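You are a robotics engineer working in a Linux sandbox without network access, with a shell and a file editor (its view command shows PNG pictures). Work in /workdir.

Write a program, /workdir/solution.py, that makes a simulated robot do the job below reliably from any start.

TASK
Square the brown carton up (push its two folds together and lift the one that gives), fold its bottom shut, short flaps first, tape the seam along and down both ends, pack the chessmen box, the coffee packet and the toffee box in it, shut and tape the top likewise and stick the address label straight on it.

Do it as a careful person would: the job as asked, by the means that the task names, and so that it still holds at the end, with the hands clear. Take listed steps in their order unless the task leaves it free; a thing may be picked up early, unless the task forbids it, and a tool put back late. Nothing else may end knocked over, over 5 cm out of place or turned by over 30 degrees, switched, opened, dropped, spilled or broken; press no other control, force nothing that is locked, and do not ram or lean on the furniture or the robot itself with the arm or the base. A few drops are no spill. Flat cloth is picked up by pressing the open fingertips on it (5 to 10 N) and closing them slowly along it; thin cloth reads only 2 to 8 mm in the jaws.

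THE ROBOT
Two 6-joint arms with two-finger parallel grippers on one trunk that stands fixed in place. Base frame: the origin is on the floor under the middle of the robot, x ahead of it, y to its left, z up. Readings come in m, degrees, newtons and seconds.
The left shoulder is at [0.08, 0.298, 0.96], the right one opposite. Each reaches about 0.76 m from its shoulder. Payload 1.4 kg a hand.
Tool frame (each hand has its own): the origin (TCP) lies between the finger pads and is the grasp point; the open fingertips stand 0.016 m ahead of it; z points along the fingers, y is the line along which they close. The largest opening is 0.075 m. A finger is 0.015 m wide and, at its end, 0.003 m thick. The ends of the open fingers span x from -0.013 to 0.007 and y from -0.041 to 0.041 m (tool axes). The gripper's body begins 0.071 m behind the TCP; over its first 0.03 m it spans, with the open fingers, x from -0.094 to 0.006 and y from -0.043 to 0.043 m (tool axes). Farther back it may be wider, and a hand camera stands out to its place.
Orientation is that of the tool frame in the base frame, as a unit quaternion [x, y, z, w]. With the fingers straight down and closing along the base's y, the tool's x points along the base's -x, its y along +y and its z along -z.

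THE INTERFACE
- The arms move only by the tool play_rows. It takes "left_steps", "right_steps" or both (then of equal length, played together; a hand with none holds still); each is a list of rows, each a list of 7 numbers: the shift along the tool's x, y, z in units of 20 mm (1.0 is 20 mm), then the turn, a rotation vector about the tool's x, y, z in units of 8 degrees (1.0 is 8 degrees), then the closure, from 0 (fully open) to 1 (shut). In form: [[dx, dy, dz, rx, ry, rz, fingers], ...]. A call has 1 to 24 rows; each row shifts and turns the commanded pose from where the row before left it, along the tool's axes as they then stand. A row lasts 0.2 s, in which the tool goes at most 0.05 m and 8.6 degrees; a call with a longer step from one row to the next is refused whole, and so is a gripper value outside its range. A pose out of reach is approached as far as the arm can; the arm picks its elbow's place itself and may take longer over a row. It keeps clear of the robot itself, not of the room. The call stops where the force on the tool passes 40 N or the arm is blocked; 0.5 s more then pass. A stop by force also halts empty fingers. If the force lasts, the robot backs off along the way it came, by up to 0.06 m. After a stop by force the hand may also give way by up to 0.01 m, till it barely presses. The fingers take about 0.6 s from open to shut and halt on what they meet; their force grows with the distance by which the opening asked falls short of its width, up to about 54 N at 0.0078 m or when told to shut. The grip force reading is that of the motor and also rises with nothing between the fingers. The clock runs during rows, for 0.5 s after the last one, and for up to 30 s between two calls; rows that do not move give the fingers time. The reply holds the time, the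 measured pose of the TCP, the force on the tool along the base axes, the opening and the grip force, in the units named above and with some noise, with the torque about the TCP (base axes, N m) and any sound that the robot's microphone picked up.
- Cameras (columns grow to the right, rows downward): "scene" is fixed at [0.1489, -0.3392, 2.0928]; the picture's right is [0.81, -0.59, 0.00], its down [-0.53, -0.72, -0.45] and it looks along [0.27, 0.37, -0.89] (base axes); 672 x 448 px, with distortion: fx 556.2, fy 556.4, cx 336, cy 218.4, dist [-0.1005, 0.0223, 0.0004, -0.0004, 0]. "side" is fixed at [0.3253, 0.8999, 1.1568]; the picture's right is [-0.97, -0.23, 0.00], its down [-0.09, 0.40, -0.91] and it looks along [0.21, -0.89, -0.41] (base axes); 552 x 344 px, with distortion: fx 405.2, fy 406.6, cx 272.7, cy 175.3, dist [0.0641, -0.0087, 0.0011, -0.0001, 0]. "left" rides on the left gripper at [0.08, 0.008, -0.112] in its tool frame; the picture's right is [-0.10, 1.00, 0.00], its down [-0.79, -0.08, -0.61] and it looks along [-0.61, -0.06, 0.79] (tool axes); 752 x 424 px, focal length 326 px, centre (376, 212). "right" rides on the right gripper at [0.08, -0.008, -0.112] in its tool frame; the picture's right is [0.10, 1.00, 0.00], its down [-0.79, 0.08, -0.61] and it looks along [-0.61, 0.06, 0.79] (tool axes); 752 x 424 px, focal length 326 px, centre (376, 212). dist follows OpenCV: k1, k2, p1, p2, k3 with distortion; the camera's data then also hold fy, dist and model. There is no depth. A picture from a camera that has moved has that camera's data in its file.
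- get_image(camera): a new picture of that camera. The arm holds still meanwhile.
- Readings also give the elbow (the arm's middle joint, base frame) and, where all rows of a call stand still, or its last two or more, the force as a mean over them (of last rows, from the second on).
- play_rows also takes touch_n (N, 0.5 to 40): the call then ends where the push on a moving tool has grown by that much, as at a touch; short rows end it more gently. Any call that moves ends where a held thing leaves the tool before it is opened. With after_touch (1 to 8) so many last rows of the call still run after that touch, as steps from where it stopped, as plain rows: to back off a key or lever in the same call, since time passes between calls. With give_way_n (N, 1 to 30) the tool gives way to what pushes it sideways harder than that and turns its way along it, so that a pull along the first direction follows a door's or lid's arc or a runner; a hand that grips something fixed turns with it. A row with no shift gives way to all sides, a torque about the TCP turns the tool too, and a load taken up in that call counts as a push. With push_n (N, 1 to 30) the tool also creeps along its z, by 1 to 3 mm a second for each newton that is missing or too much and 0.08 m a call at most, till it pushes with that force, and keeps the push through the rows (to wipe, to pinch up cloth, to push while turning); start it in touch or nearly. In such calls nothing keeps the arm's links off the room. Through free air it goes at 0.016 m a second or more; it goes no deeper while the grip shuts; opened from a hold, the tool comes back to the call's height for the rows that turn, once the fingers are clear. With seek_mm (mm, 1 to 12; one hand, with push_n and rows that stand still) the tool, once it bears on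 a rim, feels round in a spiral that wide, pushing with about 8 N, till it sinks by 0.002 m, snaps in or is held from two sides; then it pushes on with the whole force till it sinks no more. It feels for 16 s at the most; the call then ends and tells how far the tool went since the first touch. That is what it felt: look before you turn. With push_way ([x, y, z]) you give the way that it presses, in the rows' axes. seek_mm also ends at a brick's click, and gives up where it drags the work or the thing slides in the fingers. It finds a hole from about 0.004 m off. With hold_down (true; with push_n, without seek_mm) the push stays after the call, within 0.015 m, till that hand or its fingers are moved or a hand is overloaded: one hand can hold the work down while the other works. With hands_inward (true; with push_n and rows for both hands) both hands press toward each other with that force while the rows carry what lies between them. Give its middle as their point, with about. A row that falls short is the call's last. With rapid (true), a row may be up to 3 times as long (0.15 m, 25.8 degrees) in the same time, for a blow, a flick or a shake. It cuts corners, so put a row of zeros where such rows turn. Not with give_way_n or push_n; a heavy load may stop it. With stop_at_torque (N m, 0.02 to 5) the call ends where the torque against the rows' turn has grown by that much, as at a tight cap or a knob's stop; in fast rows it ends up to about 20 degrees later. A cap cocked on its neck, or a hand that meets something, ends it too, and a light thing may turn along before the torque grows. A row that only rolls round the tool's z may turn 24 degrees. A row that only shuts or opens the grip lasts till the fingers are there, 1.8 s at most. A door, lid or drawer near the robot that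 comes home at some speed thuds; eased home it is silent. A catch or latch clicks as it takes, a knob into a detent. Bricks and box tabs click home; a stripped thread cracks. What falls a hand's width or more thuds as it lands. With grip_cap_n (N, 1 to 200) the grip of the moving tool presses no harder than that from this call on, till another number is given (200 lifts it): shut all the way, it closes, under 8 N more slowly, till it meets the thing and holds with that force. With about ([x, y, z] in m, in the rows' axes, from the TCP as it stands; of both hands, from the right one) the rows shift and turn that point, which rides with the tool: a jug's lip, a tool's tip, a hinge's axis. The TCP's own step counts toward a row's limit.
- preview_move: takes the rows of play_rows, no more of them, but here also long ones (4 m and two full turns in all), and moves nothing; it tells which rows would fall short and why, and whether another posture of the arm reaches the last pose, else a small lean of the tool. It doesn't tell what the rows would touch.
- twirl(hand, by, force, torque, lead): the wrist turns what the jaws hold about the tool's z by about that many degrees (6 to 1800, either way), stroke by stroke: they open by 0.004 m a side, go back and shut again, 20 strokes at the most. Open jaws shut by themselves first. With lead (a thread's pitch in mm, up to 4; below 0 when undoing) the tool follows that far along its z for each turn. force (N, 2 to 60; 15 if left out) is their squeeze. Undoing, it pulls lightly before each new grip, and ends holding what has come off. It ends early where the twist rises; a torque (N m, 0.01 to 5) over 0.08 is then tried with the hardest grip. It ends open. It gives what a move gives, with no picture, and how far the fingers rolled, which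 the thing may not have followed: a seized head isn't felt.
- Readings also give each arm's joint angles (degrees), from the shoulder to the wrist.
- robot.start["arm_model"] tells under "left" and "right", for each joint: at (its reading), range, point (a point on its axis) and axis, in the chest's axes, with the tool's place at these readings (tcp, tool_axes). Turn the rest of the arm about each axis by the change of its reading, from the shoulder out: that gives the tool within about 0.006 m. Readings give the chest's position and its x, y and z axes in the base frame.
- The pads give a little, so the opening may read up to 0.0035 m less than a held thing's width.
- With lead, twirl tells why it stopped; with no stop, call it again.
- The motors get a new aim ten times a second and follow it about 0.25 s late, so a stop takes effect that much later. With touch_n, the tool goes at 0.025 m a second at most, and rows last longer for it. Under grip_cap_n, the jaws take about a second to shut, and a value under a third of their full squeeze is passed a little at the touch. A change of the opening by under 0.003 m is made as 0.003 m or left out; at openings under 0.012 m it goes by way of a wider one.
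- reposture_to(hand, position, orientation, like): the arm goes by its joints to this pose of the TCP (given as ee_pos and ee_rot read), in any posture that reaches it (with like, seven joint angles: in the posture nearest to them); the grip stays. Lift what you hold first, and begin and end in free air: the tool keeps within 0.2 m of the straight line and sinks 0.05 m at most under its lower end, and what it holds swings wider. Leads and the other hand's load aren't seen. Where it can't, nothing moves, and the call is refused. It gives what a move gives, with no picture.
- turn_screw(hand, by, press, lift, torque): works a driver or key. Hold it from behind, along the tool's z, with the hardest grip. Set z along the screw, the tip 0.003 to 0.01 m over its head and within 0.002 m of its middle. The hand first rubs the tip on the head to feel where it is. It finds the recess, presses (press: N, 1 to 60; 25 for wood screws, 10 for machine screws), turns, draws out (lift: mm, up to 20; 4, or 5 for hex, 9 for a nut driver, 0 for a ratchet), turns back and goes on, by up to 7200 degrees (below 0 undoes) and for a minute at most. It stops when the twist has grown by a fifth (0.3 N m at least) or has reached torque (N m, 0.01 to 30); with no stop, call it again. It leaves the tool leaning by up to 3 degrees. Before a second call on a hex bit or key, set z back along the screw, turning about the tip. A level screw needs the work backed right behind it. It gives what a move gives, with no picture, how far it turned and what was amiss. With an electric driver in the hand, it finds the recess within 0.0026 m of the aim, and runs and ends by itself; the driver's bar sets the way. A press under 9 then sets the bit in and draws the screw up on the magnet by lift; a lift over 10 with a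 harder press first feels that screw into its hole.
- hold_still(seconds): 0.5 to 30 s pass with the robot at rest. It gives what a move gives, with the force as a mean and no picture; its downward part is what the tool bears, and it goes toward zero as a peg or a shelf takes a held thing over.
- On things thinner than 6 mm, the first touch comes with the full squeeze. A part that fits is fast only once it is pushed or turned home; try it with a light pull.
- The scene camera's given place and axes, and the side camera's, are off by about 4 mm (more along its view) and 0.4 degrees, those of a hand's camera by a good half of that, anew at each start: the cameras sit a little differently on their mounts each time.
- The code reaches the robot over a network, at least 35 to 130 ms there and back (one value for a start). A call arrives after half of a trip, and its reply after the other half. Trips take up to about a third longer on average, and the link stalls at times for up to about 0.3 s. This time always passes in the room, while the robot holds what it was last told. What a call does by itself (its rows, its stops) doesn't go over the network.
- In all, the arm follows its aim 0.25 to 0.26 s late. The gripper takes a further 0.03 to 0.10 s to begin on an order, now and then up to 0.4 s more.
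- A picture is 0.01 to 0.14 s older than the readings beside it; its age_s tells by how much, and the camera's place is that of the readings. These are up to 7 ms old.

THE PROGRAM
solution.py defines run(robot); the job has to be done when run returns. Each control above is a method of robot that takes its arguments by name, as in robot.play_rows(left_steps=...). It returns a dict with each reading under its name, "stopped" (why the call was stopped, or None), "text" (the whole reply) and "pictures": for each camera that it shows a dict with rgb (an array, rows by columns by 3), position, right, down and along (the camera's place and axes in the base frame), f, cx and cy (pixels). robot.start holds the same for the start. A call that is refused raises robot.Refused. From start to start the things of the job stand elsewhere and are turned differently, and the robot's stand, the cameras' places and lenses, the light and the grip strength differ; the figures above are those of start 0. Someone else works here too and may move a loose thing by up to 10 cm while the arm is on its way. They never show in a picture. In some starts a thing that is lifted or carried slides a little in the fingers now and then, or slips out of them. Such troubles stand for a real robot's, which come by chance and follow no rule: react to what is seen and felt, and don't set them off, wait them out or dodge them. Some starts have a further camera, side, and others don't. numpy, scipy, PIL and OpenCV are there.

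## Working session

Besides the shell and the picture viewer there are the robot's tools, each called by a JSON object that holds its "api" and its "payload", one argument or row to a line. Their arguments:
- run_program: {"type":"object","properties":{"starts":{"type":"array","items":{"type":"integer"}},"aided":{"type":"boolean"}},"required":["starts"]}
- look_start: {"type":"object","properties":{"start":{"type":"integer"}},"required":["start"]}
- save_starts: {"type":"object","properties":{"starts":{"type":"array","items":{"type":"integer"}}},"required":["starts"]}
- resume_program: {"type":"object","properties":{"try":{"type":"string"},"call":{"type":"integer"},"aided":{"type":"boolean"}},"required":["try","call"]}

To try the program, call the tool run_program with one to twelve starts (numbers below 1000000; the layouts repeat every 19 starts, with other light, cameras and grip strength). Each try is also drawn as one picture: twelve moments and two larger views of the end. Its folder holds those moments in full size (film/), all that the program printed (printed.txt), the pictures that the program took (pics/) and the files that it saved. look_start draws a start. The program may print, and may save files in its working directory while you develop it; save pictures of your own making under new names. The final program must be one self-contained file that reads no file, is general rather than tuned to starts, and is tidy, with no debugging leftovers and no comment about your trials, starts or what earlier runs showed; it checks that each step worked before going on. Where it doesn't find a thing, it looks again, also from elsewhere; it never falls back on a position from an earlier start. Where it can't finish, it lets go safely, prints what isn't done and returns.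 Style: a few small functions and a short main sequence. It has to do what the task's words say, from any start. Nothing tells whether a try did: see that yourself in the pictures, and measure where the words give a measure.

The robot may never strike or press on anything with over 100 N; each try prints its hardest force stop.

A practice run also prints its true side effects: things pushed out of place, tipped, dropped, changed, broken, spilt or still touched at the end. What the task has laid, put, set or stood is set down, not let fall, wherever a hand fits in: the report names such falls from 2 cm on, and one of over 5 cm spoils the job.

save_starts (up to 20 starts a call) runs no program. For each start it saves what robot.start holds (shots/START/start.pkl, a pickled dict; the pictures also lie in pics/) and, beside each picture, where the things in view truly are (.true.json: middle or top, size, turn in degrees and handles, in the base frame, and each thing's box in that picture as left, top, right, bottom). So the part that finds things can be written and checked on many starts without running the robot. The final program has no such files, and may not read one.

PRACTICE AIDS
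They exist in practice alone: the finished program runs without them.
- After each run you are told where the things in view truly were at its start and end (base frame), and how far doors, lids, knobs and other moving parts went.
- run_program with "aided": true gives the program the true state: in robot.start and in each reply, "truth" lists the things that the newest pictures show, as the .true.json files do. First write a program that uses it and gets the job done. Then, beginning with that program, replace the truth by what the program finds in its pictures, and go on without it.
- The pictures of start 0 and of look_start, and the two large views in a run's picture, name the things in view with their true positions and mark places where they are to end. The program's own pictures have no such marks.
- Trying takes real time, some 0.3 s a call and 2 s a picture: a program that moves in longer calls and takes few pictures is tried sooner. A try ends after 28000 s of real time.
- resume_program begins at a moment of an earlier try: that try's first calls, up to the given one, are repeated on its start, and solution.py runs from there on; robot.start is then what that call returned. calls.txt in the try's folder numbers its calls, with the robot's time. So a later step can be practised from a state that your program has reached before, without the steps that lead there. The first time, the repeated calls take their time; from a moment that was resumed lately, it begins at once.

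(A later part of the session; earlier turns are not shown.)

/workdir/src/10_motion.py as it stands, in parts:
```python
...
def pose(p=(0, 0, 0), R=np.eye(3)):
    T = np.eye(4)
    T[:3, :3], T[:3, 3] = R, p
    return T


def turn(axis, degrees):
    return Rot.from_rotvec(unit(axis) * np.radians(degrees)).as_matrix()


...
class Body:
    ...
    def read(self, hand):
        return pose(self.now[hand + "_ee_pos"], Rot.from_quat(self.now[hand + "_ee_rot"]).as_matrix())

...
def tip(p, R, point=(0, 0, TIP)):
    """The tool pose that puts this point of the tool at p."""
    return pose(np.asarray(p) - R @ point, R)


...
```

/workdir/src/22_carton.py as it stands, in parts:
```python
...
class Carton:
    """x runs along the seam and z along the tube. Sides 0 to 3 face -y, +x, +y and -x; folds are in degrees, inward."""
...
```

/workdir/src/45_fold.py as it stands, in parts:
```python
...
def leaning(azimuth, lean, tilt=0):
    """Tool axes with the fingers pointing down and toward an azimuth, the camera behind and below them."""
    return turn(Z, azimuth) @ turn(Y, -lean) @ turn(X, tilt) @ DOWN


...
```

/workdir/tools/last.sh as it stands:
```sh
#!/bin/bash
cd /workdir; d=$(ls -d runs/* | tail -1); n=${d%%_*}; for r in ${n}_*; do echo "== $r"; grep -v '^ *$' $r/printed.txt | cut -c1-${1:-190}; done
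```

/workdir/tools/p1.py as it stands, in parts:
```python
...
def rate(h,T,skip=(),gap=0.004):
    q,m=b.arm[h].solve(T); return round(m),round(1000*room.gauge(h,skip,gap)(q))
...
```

{"api": "resume_program", "payload": {
  "try": "051_start16",
  "call": 102,
  "aided": true
}}

```text
start 16: the program ran to its end; ended at 307 s after 43 calls; force stops 0; side effects: none; picture: runs/054_start16/film.png
truly, at the start (base frame, m): brown carton middle [0.425, 0.19, 0.742], turned -90.0 degrees; chessmen box middle [0.528, -0.234, 0.761], turned 90.0 degrees; brown carton inside top [0.38, 0.19, 0.818], turned -90.0 degrees; coffee packet middle [0.655, -0.317, 0.76], turned -19.0 degrees; toffee box middle [0.601, 0.009, 0.757], turned 64.0 degrees; address label middle [0.355, -0.255, 0.815], turned -90.0 degrees; brown carton front bottom flap middle [0.336, 0.19, 0.742], turned to 0.0 degrees (shut 90.0, open 0.0); brown carton back bottom flap middle [0.336, 0.04, 0.751], turned to 0.0 degrees (shut 90.0, open 0.0); brown carton left bottom flap middle [0.34, 0.225, 0.748], turned to 0.0 degrees (shut 90.0, open 0.0); brown carton right bottom flap middle [0.34, 0.005, 0.744], turned to -0.0 degrees (shut 90.0, open 0.0); brown carton back wall middle [0.425, 0.04, 0.751], turned to 178.0 degrees (shut 90.0, open 0.0); brown carton left wall middle [0.425, 0.225, 0.748], turned to 2.0 degrees (shut 90.0, open 0.0); brown carton right wall middle [0.425, 0.005, 0.744], turned to 2.0 degrees (shut 90.0, open 0.0); brown carton front top flap middle [0.514, 0.19, 0.742], turned to 0.0 degrees (shut 90.0, open 0.0); brown carton back top flap middle [0.514, 0.04, 0.751], turned to 0.0 degrees (shut 90.0, open 0.0); brown carton left top flap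 middle [0.51, 0.225, 0.748], turned to 0.0 degrees (shut 90.0, open 0.0)
truly, at the end (base frame, m): brown carton middle [0.355, 0.19, 0.866], turned -133.0 degrees; chessmen box middle [0.528, -0.234, 0.761], turned 90.0 degrees; brown carton inside top [0.411, 0.138, 0.911], turned -133.0 degrees; coffee packet middle [0.655, -0.317, 0.76], turned -19.0 degrees; toffee box middle [0.601, 0.009, 0.757], turned 64.0 degrees; address label middle [0.355, -0.255, 0.815], turned -90.0 degrees; brown carton left wall middle [0.487, 0.219, 0.866], turned to 89.7 degrees (shut 90.0, open 0.0); brown carton right wall middle [0.335, 0.056, 0.866], turned to 89.7 degrees (shut 90.0, open 0.0); brown carton left bottom flap middle [0.461, 0.191, 0.912], turned to 91.4 degrees (shut 90.0, open 0.0); brown carton right top flap middle [0.335, 0.056, 0.782], turned to 0.0 degrees (shut 90.0, open 0.0); brown carton right bottom flap middle [0.361, 0.084, 0.913], turned to 89.9 degrees (shut 90.0, open 0.0); brown carton left top flap middle [0.487, 0.219, 0.782], turned to 1.2 degrees (shut 90.0, open 0.0); brown carton front bottom flap middle [0.383, 0.164, 0.917], turned to 90.2 degrees (shut 90.0, open 0.0); brown carton back bottom flap middle [0.439, 0.111, 0.917], turned to 90.2 degrees (shut 90.0, open 0.0); brown carton back wall middle [0.467, 0.085, 0.866], turned to 90.3 degrees (shut 90.0, open 0.0); brown carton front top flap middle [0.355, 0.19, 0.778], turned to 1.0 degrees (shut 90.0, open 0.0)
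truly, parts that move: brown carton front bottom flap turns from 90 (shut) to 0 (open) degrees: 0 at the start, 0 to 90.3 on the way, 90.2 at the end; brown carton back bottom flap turns from 90 (shut) to 0 (open) degrees: 0 at the start, 0 to 90.3 on the way, 90.2 at the end; brown carton left bottom flap turns from 90 (shut) to 0 (open) degrees: 0 at the start, 0 to 91.4 on the way, 91.4 at the end; brown carton right bottom flap turns from 90 (shut) to 0 (open) degrees: -0 at the start, -0 to 90 on the way, 89.9 at the end; brown carton back wall turns from 90 (shut) to 0 (open) degrees: 178 at the start, 90.3 to 178 on the way, 90.3 at the end; brown carton left wall turns from 90 (shut) to 0 (open) degrees: 2 at the start, 2 to 89.7 on the way, 89.7 at the end; brown carton right wall turns from 90 (shut) to 0 (open) degrees: 2 at the start, 2 to 89.7 on the way, 89.7 at the end; brown carton front top flap turns from 90 (shut) to 0 (open) degrees: 0 at the start, 0 to 1.7 on the way, 1 at the end
```

```bash
cd /workdir && tools/last.sh
```

```text
== runs/054_start16
0.7 0 11
   err [ 4.  2. -4.] [-0. -1.  0.] tips [-115.  -26.   27.] [-115.   30.  -28.] [111.  -0.  -7.]
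   err [ 1.  5. -3.] [-40.  -1.   1.] tips [-114.  -36.    7.] [-113.   41.   -1.] [111.   0.  -7.]
   err [ 2.  1. -3.] [ 0. -1.  1.] tips [-115.  -26.   27.] [-114.   29.  -29.] [111.  -0.  -7.]
0.7 0 6
   err [ 6. -1. -6.] [ 0. -2.  2.] tips [-116.  -19.   29.] [-115.   36.  -26.] [113.   1.  -7.]
   err [ 1.  3. -4.] [-40.  -2.   1.] tips [-115.  -35.    8.] [-114.   43.    1.] [113.   2.  -7.]
   err [ 4. -1. -4.] [ 0. -2.  2.] tips [-116.  -21.   28.] [-116.   34.  -27.] [113.   1.  -7.]
0.7 1 8
   err [ 4.  1. -6.] [-0. -2. -0.] tips [-115.    3.    3.] [-115.    3.    3.] [112.   2.  -8.]
   err [ 1.  4. -3.] [-40.  -2.   1.] tips [-114.    3.    3.] [-114.    3.    3.] [112.   2.  -7.]
   err [ 3.  1. -4.] [-0. -2. -0.] tips [-116.    2.    0.] [-116.    2.    0.] [112.   2.  -8.]
0.95 0 8
   err [ 6. -1. -4.] [ 0. -1.  1.] tips [-116.  -20.   28.] [-116.   36.  -27.] [112.   3.  -7.]
   err [ 2.  2. -4.] [-40.  -1.   2.] tips [-115.  -32.    8.] [-113.   46.    1.] [112.   3.  -7.]
   err [ 5. -1. -3.] [ 0. -1.  1.] tips [-116.  -21.   27.] [-115.   34.  -28.] [112.   3.  -7.]
```

```bash
cd /workdir && cat > /tmp/c.py <<'E'
exec(open('/workdir/tools/p1.py').read())
del room.things['gun']
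for psi in (47,70,90,110):
  c=room.things['carton']=Carton(pose((0.407,0.138,0.8657),turn(Z,psi)),90,[0]*4,[90]*4)
  for roll,tilt in ((0,-36),(90,-55),(-90,-55),(-90,-45),(45,-45),(-45,-45)):
    print(psi,roll,tilt,[rate('left',c.pose@tip((0.1135,0,-0.008),leaning(-90,l,tilt)@turn(Z,roll)),('fingers','right')) for l in range(-20,121,20)])
E
python3 /tmp/c.py
```

```text
47 0 -36 [(-105, -17), (-47, -5), (-6, 18), (16, 18), (25, 18), (10, 18), (-88, -12), (-95, -38)]
47 90 -55 [(-91, -10), (-43, -2), (-47, 15), (-57, 5), (-31, 4), (-34, 7), (-59, -11), (-90, -55)]
47 -90 -55 [(-109, -9), (-81, -6), (-56, 7), (-40, 16), (-38, -7), (-55, -40), (-82, -9), (-99, -3)]
47 -90 -45 [(-97, -9), (-57, 2), (-25, 23), (-12, 35), (-7, 35), (-41, 33), (-95, -7), (-114, -20)]
47 45 -45 [(-101, -16), (-45, -9), (-17, 14), (-4, 11), (-26, 5), (-55, -3), (-63, 2), (-83, -30)]
47 -45 -45 [(-119, -11), (-76, -9), (-34, 10), (-16, 29), (-7, 29), (-33, 29), (-96, 8), (-113, -30)]
70 0 -36 [(-30, 11), (3, 18), (29, 18), (41, 18), (30, 18), (19, 18), (-49, -12), (-84, -38)]
70 90 -55 [(-37, 15), (-13, 20), (-25, 15), (-39, 5), (-58, 4), (-28, 7), (-56, -8), (-74, -58)]
70 -90 -55 [(-32, 41), (-10, 41), (6, 41), (18, 41), (19, 41), (9, 41), (-82, 6), (-94, -22)]
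70 -90 -45 [(-25, 35), (1, 35), (21, 35), (34, 35), (22, 35), (10, 35), (-60, 1), (-79, -42)]
70 45 -45 [(-35, -4), (-2, 12), (22, 14), (28, 11), (23, 5), (11, -3), (-73, 2), (-97, -41)]
70 -45 -45 [(-33, 22), (-5, 29), (18, 29), (34, 29), (22, 29), (10, 29), (-63, 8), (-86, -31)]
90 0 -36 [(2, 18), (28, 18), (53, 18), (41, 18), (22, 18), (-1, 18), (-58, -47), (-86, -38)]
90 90 -55 [(0, 15), (9, 20), (4, 15), (1, 5), (3, 4), (-3, 7), (-66, 7), (-90, -31)]
90 -90 -55 [(5, 41), (24, 41), (35, 41), (27, 41), (20, 41), (13, 41), (-49, 33), (-80, -21)]
90 -90 -45 [(8, 35), (29, 35), (43, 35), (36, 35), (28, 35), (5, 35), (-48, 35), (-76, -26)]
90 45 -45 [(1, 0), (26, 12), (44, 14), (38, 11), (20, 5), (-5, -3), (-63, -50), (-88, 3)]
90 -45 -45 [(4, 29), (26, 29), (43, 29), (37, 29), (30, 29), (10, 29), (-48, 8), (-81, -31)]
110 0 -36 [(27, 18), (50, 18), (38, 18), (20, 18), (3, 18), (-38, -112), (-89, -197), (-99, -230)]
110 90 -55 [(33, 15), (37, 20), (25, 15), (9, 5), (-4, -52), (-65, -137), (-84, -282), (-89, -164)]
110 -90 -55 [(32, 41), (33, 41), (30, 41), (19, 41), (12, 41), (-28, -66), (-60, -71), (-80, 0)]
110 -90 -45 [(27, 35), (27, 35), (27, 35), (14, 35), (5, 35), (-40, -105), (-70, -168), (-85, -76)]
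110 45 -45 [(30, 0), (47, 12), (34, 14), (16, 11), (0, -8), (-52, -133), (-89, -246), (-96, -233)]
110 -45 -45 [(32, 29), (46, 29), (35, 29), (19, 29), (6, 29), (-31, -15), (-73, -215), (-92, -170)]
```

```bash
cd /workdir; ls; ls src exp tools; wc -l src/*.py
```

```text
__pycache__
exp
pics
runs
shots
solution.py
src
start0
tools
v
exp:
close.py
e1.py
e10.py
e11.py
e12.py
e13.py
e14.py
e15.py
e16.py
e17.py
e18.py
e19.py
e2.py
e3.py
e4.py
e5.py
e6.py
e7.py
e8.py
e9.py
gun.py
old_handle.py
sq.py
st.py
tp.py

src:
10_motion.py
15_room.py
20_vision.py
22_carton.py
25_gun.py
35_square.py
40_handle.py
45_fold.py
50_tape.py
90_debug.py
91_model.py

tools:
bodyfit.py
cal1.py
cal2.py
common.py
env.py
last.sh
lg.py
mk.sh
mont.py
p1.py
pics.sh
side.py
  234 src/10_motion.py
  142 src/15_room.py
  134 src/20_vision.py
   45 src/22_carton.py
   16 src/25_gun.py
   46 src/35_square.py
   62 src/40_handle.py
   88 src/45_fold.py
   41 src/50_tape.py
  124 src/90_debug.py
    1 src/91_model.py
  933 total
```

```bash
cd /workdir; cat src/00* src/10_motion.py src/15_room.py
```

```text
import re
from itertools import product

import cv2
import numpy as np
from scipy.spatial.distance import cdist
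from scipy.spatial.transform import Rotation as Rot

HANDS = ("left", "right")
X, Y, Z = np.eye(3)


class Trouble(Exception):
    """A step didn't work."""


def unit(v):
    v = np.asarray(v, float)
    return v / np.linalg.norm(v)


def pose(p=(0, 0, 0), R=np.eye(3)):
    T = np.eye(4)
    T[:3, :3], T[:3, 3] = R, p
    return T


def turn(axis, degrees):
    return Rot.from_rotvec(unit(axis) * np.radians(degrees)).as_matrix()


def aim(z, x):
    """The tool's axes with the fingers along z and the camera's side toward x."""
    z = unit(z)
    y = unit(np.cross(z, x))
    return np.column_stack([np.cross(y, z), y, z])


def at(T, p):
    return np.asarray(p, float) @ T[:3, :3].T + T[:3, 3]


inv = np.linalg.inv
DOWN = aim(-Z, -X)


def apart(A, B):
    """The distance and the angle (degrees) between two poses."""
    return np.linalg.norm(A[:3, 3] - B[:3, 3]), np.degrees(Rot.from_matrix(A[:3, :3].T @ B[:3, :3]).magnitude())


def blend(A, B, s):
    w = Rot.from_matrix(A[:3, :3].T @ B[:3, :3]).as_rotvec()
    return pose(A[:3, 3] + s * (B[:3, 3] - A[:3, 3]), A[:3, :3] @ Rot.from_rotvec(s * w).as_matrix())


class Arm:
    """Closed-form kinematics of one arm. Joint angles are in degrees, as the robot reads them."""

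    STIFFNESS = np.radians([230, 230, 230, 12, 12, 12])

    def __init__(self, model, chest):
        base, shoulder, _, elbow, wrist, bend, roll = np.array(model["point"]) + chest
        q, tool = np.radians(model["at"]), pose(model["tcp"] + np.array(chest), np.array(model["tool_axes"]).T)
        self.range = np.delete(model["range"], 2, axis=0)
        self.base, self.side = np.r_[base[:2], shoulder[2]], np.sign(model["axis"][0][2])
        self.inset, self.upper, self.fore = (np.linalg.norm(d) for d in (shoulder - self.base, elbow - shoulder, wrist - elbow))
        self.crook = q[1] + q[3] - np.arccos((wrist - elbow)[2] / self.fore)
        link = unit(np.cross(model["axis"][4], model["axis"][5]))
        link *= (bend - wrist) @ link
        self.link, self.centre = np.linalg.norm(link), at(inv(tool), wrist + link)
        self.offset = np.zeros(6)

    def chain(self, q):
        """The tool's pose, and a point on each joint's axis with that axis."""
        a = np.radians(q)
        out = np.array([np.cos(a[0]), self.side * np.sin(a[0]), 0])
        across = np.array([-out[1], out[0], 0])
        upper, fore, link, bend = (np.sin(t) * out + np.cos(t) * Z for t in (a[1], a[1] + a[2] - self.crook, a[1:4].sum(), a[1:4].sum() + np.pi / 2))
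        shoulder, elbow, wrist, centre = self.base + np.cumsum([self.inset * out, self.upper * upper, self.fore * fore, self.link * link], axis=0)
        z = np.sin(a[4]) * link + self.side * np.cos(a[4]) * across
        y = np.sin(a[4]) * across - self.side * np.cos(a[4]) * link
        c, s = np.cos(a[5]), self.side * np.sin(a[5])
        R = np.column_stack([c * bend + s * y, c * y - s * bend, z])
        return pose(centre - R @ self.centre, R), np.array([self.base, shoulder, elbow, wrist, centre, centre]), np.array([self.side * Z, across, across, across, self.side * bend, self.side * z])

    def solve(self, T):
        """Joint angles for a tool pose, and how many degrees they keep from their limits (below 0: out of reach)."""
        reach = at(T, self.centre) - self.base
        yaw = np.arctan2(reach[1], reach[0])
        out, across = np.array([[np.cos(yaw), np.sin(yaw), 0], [-np.sin(yaw), np.cos(yaw), 0]])
        z = T[:3, 2]
        pitch = np.pi - np.arctan2(z @ out, -z[2])
        bend = np.cos(pitch) * out - np.sin(pitch) * Z
        r, h = reach @ out - self.inset - self.link * np.sin(pitch), reach[2] - self.link * np.cos(pitch)
        cosine = (r * r + h * h - self.upper ** 2 - self.fore ** 2) / (2 * self.upper * self.fore)
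        elbow = np.arccos(np.clip(cosine, -1, 1))
        shoulder = np.arctan2(r, h) - np.arctan2(self.fore * np.sin(elbow), self.upper + self.fore * np.cos(elbow))
        roll = self.side * np.arctan2(-T[:3, 1] @ bend, T[:3, 0] @ bend)
        q = np.degrees([self.side * yaw, shoulder, elbow + self.crook, pitch - shoulder - elbow - self.crook, np.arccos(np.clip(self.side * z @ across, -1, 1)), roll])
        read = q - self.offset
        return q, min((read - self.range[:, 0]).min(), (self.range[:, 1] - read).min(), (0.985 - cosine) * 150)

    def jacobian(self, q):
        T, points, axes = self.chain(q)
        return np.vstack([np.cross(axes, T[:3, 3] - points).T, axes.T])

    def order(self, T, wrench):
        """The pose to command so that the soft arm is truly at T while it exerts this force and torque."""
        q = self.solve(T)[0]
        q = q - self.offset + wrench @ self.jacobian(q) / self.STIFFNESS
        return self.chain(np.clip(q, self.range[:, 0] + [1, 1, 18, 1, 1, 1], self.range[:, 1] - 1))[0]


class Step:
    """A pose of the tool with the force that a point of the tool exerts there."""

    def __init__(self, T, force=(0, 0, 0), point=(0, 0, 0.016)):
        self.T, self.wrench = T, np.r_[force, np.cross(T[:3, :3] @ point, force)]

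    def toward(self, other, s):
        step = Step(blend(self.T, other.T, s))
        step.wrench = self.wrench + s * (other.wrench - self.wrench)
        return step


class Body:
    """Moves both hands through true poses and keeps the latest readings."""

    def __init__(self, robot, model=None):
        self.robot, self.now = robot, robot.start
        self.arm = {h: Arm((model or self.now["arm_model"])[h], self.now["chest position"]) for h in HANDS}
        self.told = {h: self.read(h) for h in HANDS}
        self.goal = {h: Step(self.told[h]) for h in HANDS}
        self.closure = {h: 0.0 for h in HANDS}
        self.load = {h: (0, np.zeros(3)) for h in HANDS}

    def read(self, hand):
        return pose(self.now[hand + "_ee_pos"], Rot.from_quat(self.now[hand + "_ee_rot"]).as_matrix())

    def joints(self, hand):
        return self.arm[hand].solve(self.read(hand))[0] + self.arm[hand].offset

    def tool(self, hand):
        return self.arm[hand].chain(self.joints(hand))[0]

    def force(self, hand):
        return np.array(self.now[hand + "_ft_force"])

    def opening(self, hand):
        return self.now[hand + "_opening"]

    def picture(self, camera):
        reply = self.robot.get_image(camera=camera)
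        self.truth = reply.get("truth")
        return reply["pictures"][camera]

    def play(self, tracks, **options):
        """Play the steps, one a row where they are short enough. Returns why the robot stopped early, if it did."""
        lines = [{h: self.told[h] for h in tracks}]
        for steps in zip(*tracks.values()):
            last = lines[-1]
            orders = {h: self.arm[h].order(s.T, s.wrench + Step(s.T, self.load[h][0] * Z, self.load[h][1]).wrench) for h, s in zip(tracks, steps)}
            n = 1 + int(max(max(np.array(apart(last[h], orders[h])) / (0.048, 8.4)) for h in tracks))
            lines += [{h: blend(last[h], orders[h], (k + 1) / n) for h in tracks} for k in range(n)]
        for first in range(0, len(lines) - 1, 24):
            part, rows = lines[first:first + 25], {}
            for h in tracks:
                shifts = [inv(a[h]) @ b[h] for a, b in zip(part, part[1:])]
                rows[h + "_steps"] = [np.r_[D[:3, 3] / 0.02, Rot.from_matrix(D[:3, :3]).as_rotvec(degrees=True) / 8, self.closure[h]].tolist() for D in shifts]
            self.now = self.robot.play_rows(**rows, **options)
            why = self.now["stopped"] or next((f"{k}: {v}" for k, v in self.now.items() if "out of reach" in k), None)
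            for h, track in tracks.items():
                self.told[h], self.goal[h] = (self.read(h), Step(self.tool(h))) if why else (part[-1][h], track[-1])
            if why:
                print("   STOP", why[:130])
                assert options or getattr(self, "lenient", 0)
                return why
        return None

    def move(self, speed=0.15, spin=35, rest=0, **ways):
        """Each named hand goes straight through its poses or steps; the hands keep time with each other."""
        options = {k: ways.pop(k) for k in list(ways) if k not in HANDS}
        ways = {h: [self.goal[h]] + [s if isinstance(s, Step) else Step(s) for s in (w if isinstance(w, list) else [w])] for h, w in ways.items()}
        tracks = {h: [] for h in ways}
        for i in range(1, max(map(len, ways.values()))):
            legs = {h: (w[min(i - 1, len(w) - 1)], w[min(i, len(w) - 1)]) for h, w in ways.items()}
            seconds = max(max(np.array(apart(a.T, b.T)) / (speed, spin)) + np.linalg.norm(a.wrench[:3] - b.wrench[:3]) / 20 for a, b in legs.values())
            n = max(1, int(np.ceil(seconds / 0.2 - 1e-6)))
            for h, (a, b) in legs.items():
                tracks[h] += [a.toward(b, (k + 1) / n) for k in range(n)]
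        return self.play({h: t + t[-1:] * rest for h, t in tracks.items()}, **options)

    def swing(self, hand, way, speed=0.2, spin=38, rest=0):
        """Go through these joint angles on straight lines of the joints."""
        arm, track = self.arm[hand], []
        for q0, q1 in zip(way, way[1:]):
            poses = [arm.chain(q)[0] for q in np.linspace(q0, q1, 11)]
            n = int(np.ceil(50 * max(max(d / speed, a / spin) for d, a in map(apart, poses, poses[1:])))) or 1
            track += [Step(arm.chain(q)[0]) for q in np.linspace(q0, q1, n + 1)[1:]]
        return self.play({hand: track + track[-1:] * rest})

    def settle(self, hand):
        """In free air: make the commanded pose a known one again."""
        T = self.read(hand)
        self.now = self.robot.reposture_to(hand=hand, position=T[:3, 3].tolist(), orientation=Rot.from_matrix(T[:3, :3]).as_quat().tolist(), like=self.now[hand + "_joint angles"])
        self.told[hand], self.goal[hand] = T, Step(self.tool(hand))

    def wait(self, seconds):
        self.now = self.robot.hold_still(seconds=seconds)

    def grip(self, hand, closure, rows=1, **options):
        self.closure[hand] = closure
        return self.play({hand: [self.goal[hand]] * rows}, **options)


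TIP = 0.016


def tip(p, R, point=(0, 0, TIP)):
    """The tool pose that puts this point of the tool at p."""
    return pose(np.asarray(p) - R @ point, R)


def up(T, height):
    return pose(height * Z) @ T


def back(T, distance):
    return T @ pose(-distance * Z)


def spun(axis, degrees):
    return pose(R=turn(axis, degrees))


def hand_balls():
    """Balls (x, y, z, radius, finger's side) that fill the gripper, in its tool frame."""
    balls = [(x, y, -0.084, 0.015, 0) for x in np.linspace(-0.082, -0.006, 5) for y in np.linspace(-0.031, 0.031, 4)]
    balls += [(-0.044, 0, z, 0.03, 0) for z in (-0.115, -0.14, -0.166)]
    balls += [(x, 0, -0.122, 0.007, 0) for x in (0, 0.02, 0.04, 0.06)] + [(0.088, 0, -0.122, 0.024, 0)]
    for depth in (0.002, 0.012, 0.024, 0.036, 0.048, 0.06, 0.074):
        r, back = 0.0015 + 0.12 * depth, -0.001 - 0.7 * depth - 5.5 * depth ** 2
        balls += [(x, side * r, TIP - depth, r, side) for side in (-1, 1) for x in np.linspace(0.007 - r, back, 2 + int(depth / 0.015))]
    return np.array(balls)


HAND = hand_balls()


CUBE = np.array([[i, j, k] for i in (0, 1) for j in (0, 1) for k in (0, 1)])
EDGES = np.array([(a, a | bit) for a in range(8) for bit in (1, 2, 4) if not a & bit])


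def block(x, y, z):
    """The corners of a box with these spans."""
    return np.where(CUBE, [x[1], y[1], z[1]], [x[0], y[0], z[0]]).astype(float)


TRUNK = np.array([block((-0.12, 0.16), (-0.47, 0.47), (0.79, 0.877)), block((-0.08, 0), (-0.04, 0.04), (0.87, 2))]
                 + [block((0.02, 0.12), (y - 0.045, y + 0.045), (0.87, 1)) for y in (-0.3, 0.3)])


def balls(arm, q, gap):
    """Centres and radii of balls that fill the hand, wrist and forearm."""
    T, points, axes = arm.chain(q)
    elbow, wrist, centre = points[2:5]
    behind = -arm.side * axes[4]
    links = [centre + 0.07 * behind, (centre + wrist) / 2 + 0.055 * behind, *np.linspace(wrist, elbow, 7)]
    return np.vstack([at(T, HAND[:, :3] + np.outer(HAND[:, 4], gap / 2 * Y)), links]), np.r_[HAND[:, 3], [0.037] * len(links)]


def distances(points, boxes):
    """How far each point lies outside each box."""
    sides = boxes[:, [4, 2, 1]] - boxes[:, :1]
    size = np.linalg.norm(sides, axis=2)
    axes = sides / size[..., None]
    d = np.abs((points @ axes.reshape(-1, 3).T).reshape(len(points), -1, 3) - np.einsum("bij,bj->bi", axes, boxes.mean(1))) - size / 2
    return np.linalg.norm(np.maximum(d, 0), axis=2) + np.minimum(d.max(2), 0)


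class Thing:
    def __init__(self, T, parts):
        self.pose, self.parts = T, np.reshape(parts, (-1, 8, 3))

    def boxes(self):
        return at(self.pose, self.parts)


class Room:
    """What stands around the robot, as boxes, and ways that keep clear of it."""

    def __init__(self, body):
        self.body, self.things, self.held = body, {}, {h: np.zeros((0, 4)) for h in HANDS}

    def shape(self, hand, q, gap=None):
        arm = self.body.arm[hand]
        centres, radii = balls(arm, q, self.body.opening(hand) if gap is None else gap)
        return np.vstack([centres, at(arm.chain(q)[0], self.held[hand][:, :3])]), np.r_[radii, self.held[hand][:, 3]]

    def gauge(self, hand, skip=(), gap=None):
        """A function that tells the room left around this arm at given joint angles."""
        boxes = np.concatenate([thing.boxes() for name, thing in self.things.items() if name not in skip])
        other = HANDS[hand == "left"]
        theirs, sizes = self.shape(other, self.body.joints(other))

        def clearance(q):
            centres, radii = self.shape(hand, q, gap)
            if "fingers" in skip:
                radii[:len(HAND)][HAND[:, 2] > -0.04] = -1
            upper = np.linspace(*self.body.arm[hand].chain(q)[1][1:3], 7)
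            own = min((distances(centres, TRUNK).min(1) - radii).min(), (cdist(centres[:28], upper).min(1) - radii[:28]).min() - 0.042)
            near = min((distances(centres, boxes).min(1) - radii).min(), 4 * own)
            return near if other in skip else min(near, (cdist(centres, theirs) - radii[:, None] - sizes).min())
        return clearance

    def choose(self, options, skip=(), gap=None):
        """Of options (hand, poses, handicap, anything), the one that the arm takes most easily."""
        gauges = {h: self.gauge(h, skip, gap) for h in HANDS}
        rated = []
        for option in options:
            solved = [self.body.arm[option[0]].solve(T) for T in option[1]]
            rated.append((min(1, min(margin for _, margin in solved) / 15), option[2], [q for q, _ in solved], option))
        best = (-np.inf, None, None)
        for ease, handicap, qs, option in sorted(rated, key=lambda r: r[1] - r[0]):
            for q in qs:
                if ease - handicap > best[0]:
                    ease = min(ease, gauges[option[0]](q) / 0.015)
            best = max(best, (ease - handicap, ease, option), key=lambda b: b[0])
        print("   chose", np.round(best[:2], 2), best[2][0], best[2][3:])
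        return best[2]

    def travel(self, hand, T, keep=0.025, skip=(), **pace):
        """Take the hand to a pose through free air."""
        arm = self.body.arm[hand]
        clearance = self.gauge(hand, skip, max(self.body.opening(hand), 0.075 * (1 - self.body.closure[hand])))
        for margin in (keep, keep / 2, keep / 5):
            way = find_way(arm, clearance, self.body.goal[hand].T, T, margin)
            if way:
                return self.body.swing(hand, way, **pace)
            print("   travel", hand, "lacks", margin)
        raise Trouble(f"there is no free way for the {hand} hand")


LEVERS = np.radians([0.4, 0.4, 0.35, 0.25, 0.2, 0.12])


def find_way(arm, clearance, start, goal, keep):
    """Joint angles between which straight moves keep clear, found by growing a tree from either end."""
    rng = np.random.default_rng(0)
    ends = np.array([arm.solve(start)[0], arm.solve(goal)[0]])
    tight = np.array([clearance(q) for q in ends]) - 0.003

    def free(a, b):
        qs = rng.permutation(np.linspace(a, b, 2 + int(np.abs(a - b) @ LEVERS / 0.015)))
        return all(clearance(q) >= min(keep, *(tight + 0.12 * np.abs(ends - q) @ LEVERS)) for q in qs)

    if free(*ends):
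        return list(ends)
    trees = [[[q]] for q in ends]
    for n in range(600):
        tree, other = trees[n % 2], trees[1 - n % 2]
        branch = tree[-1] if n < 8 else tree[rng.integers(len(tree))]
        spread = rng.normal(0, rng.uniform(0.2, 1), 6) * (n >= 8)
        q, margin = arm.solve(pose(0.04 * Z + 0.08 * spread[:3]) @ arm.chain(branch[-1])[0] @ nudge(spread * [0, 0, 0, 20, 20, 20]))
        if margin > 3 and free(branch[-1], q):
            tree.append(branch + [q])
            nearest = min(other, key=lambda b: np.abs(b[-1] - q) @ LEVERS)
            for mate in (nearest, other[-1]):
                if free(q, mate[-1]):
                    way = (tree[-1] + mate[::-1])[::1 - n % 2 * 2]
                    for k in range(len(way) - 2, 0, -1):
                        if free(way[k - 1], way[k + 1]):
                            del way[k]
                    return way
    return Nonecat: 'src/00*': No such file or directory
```

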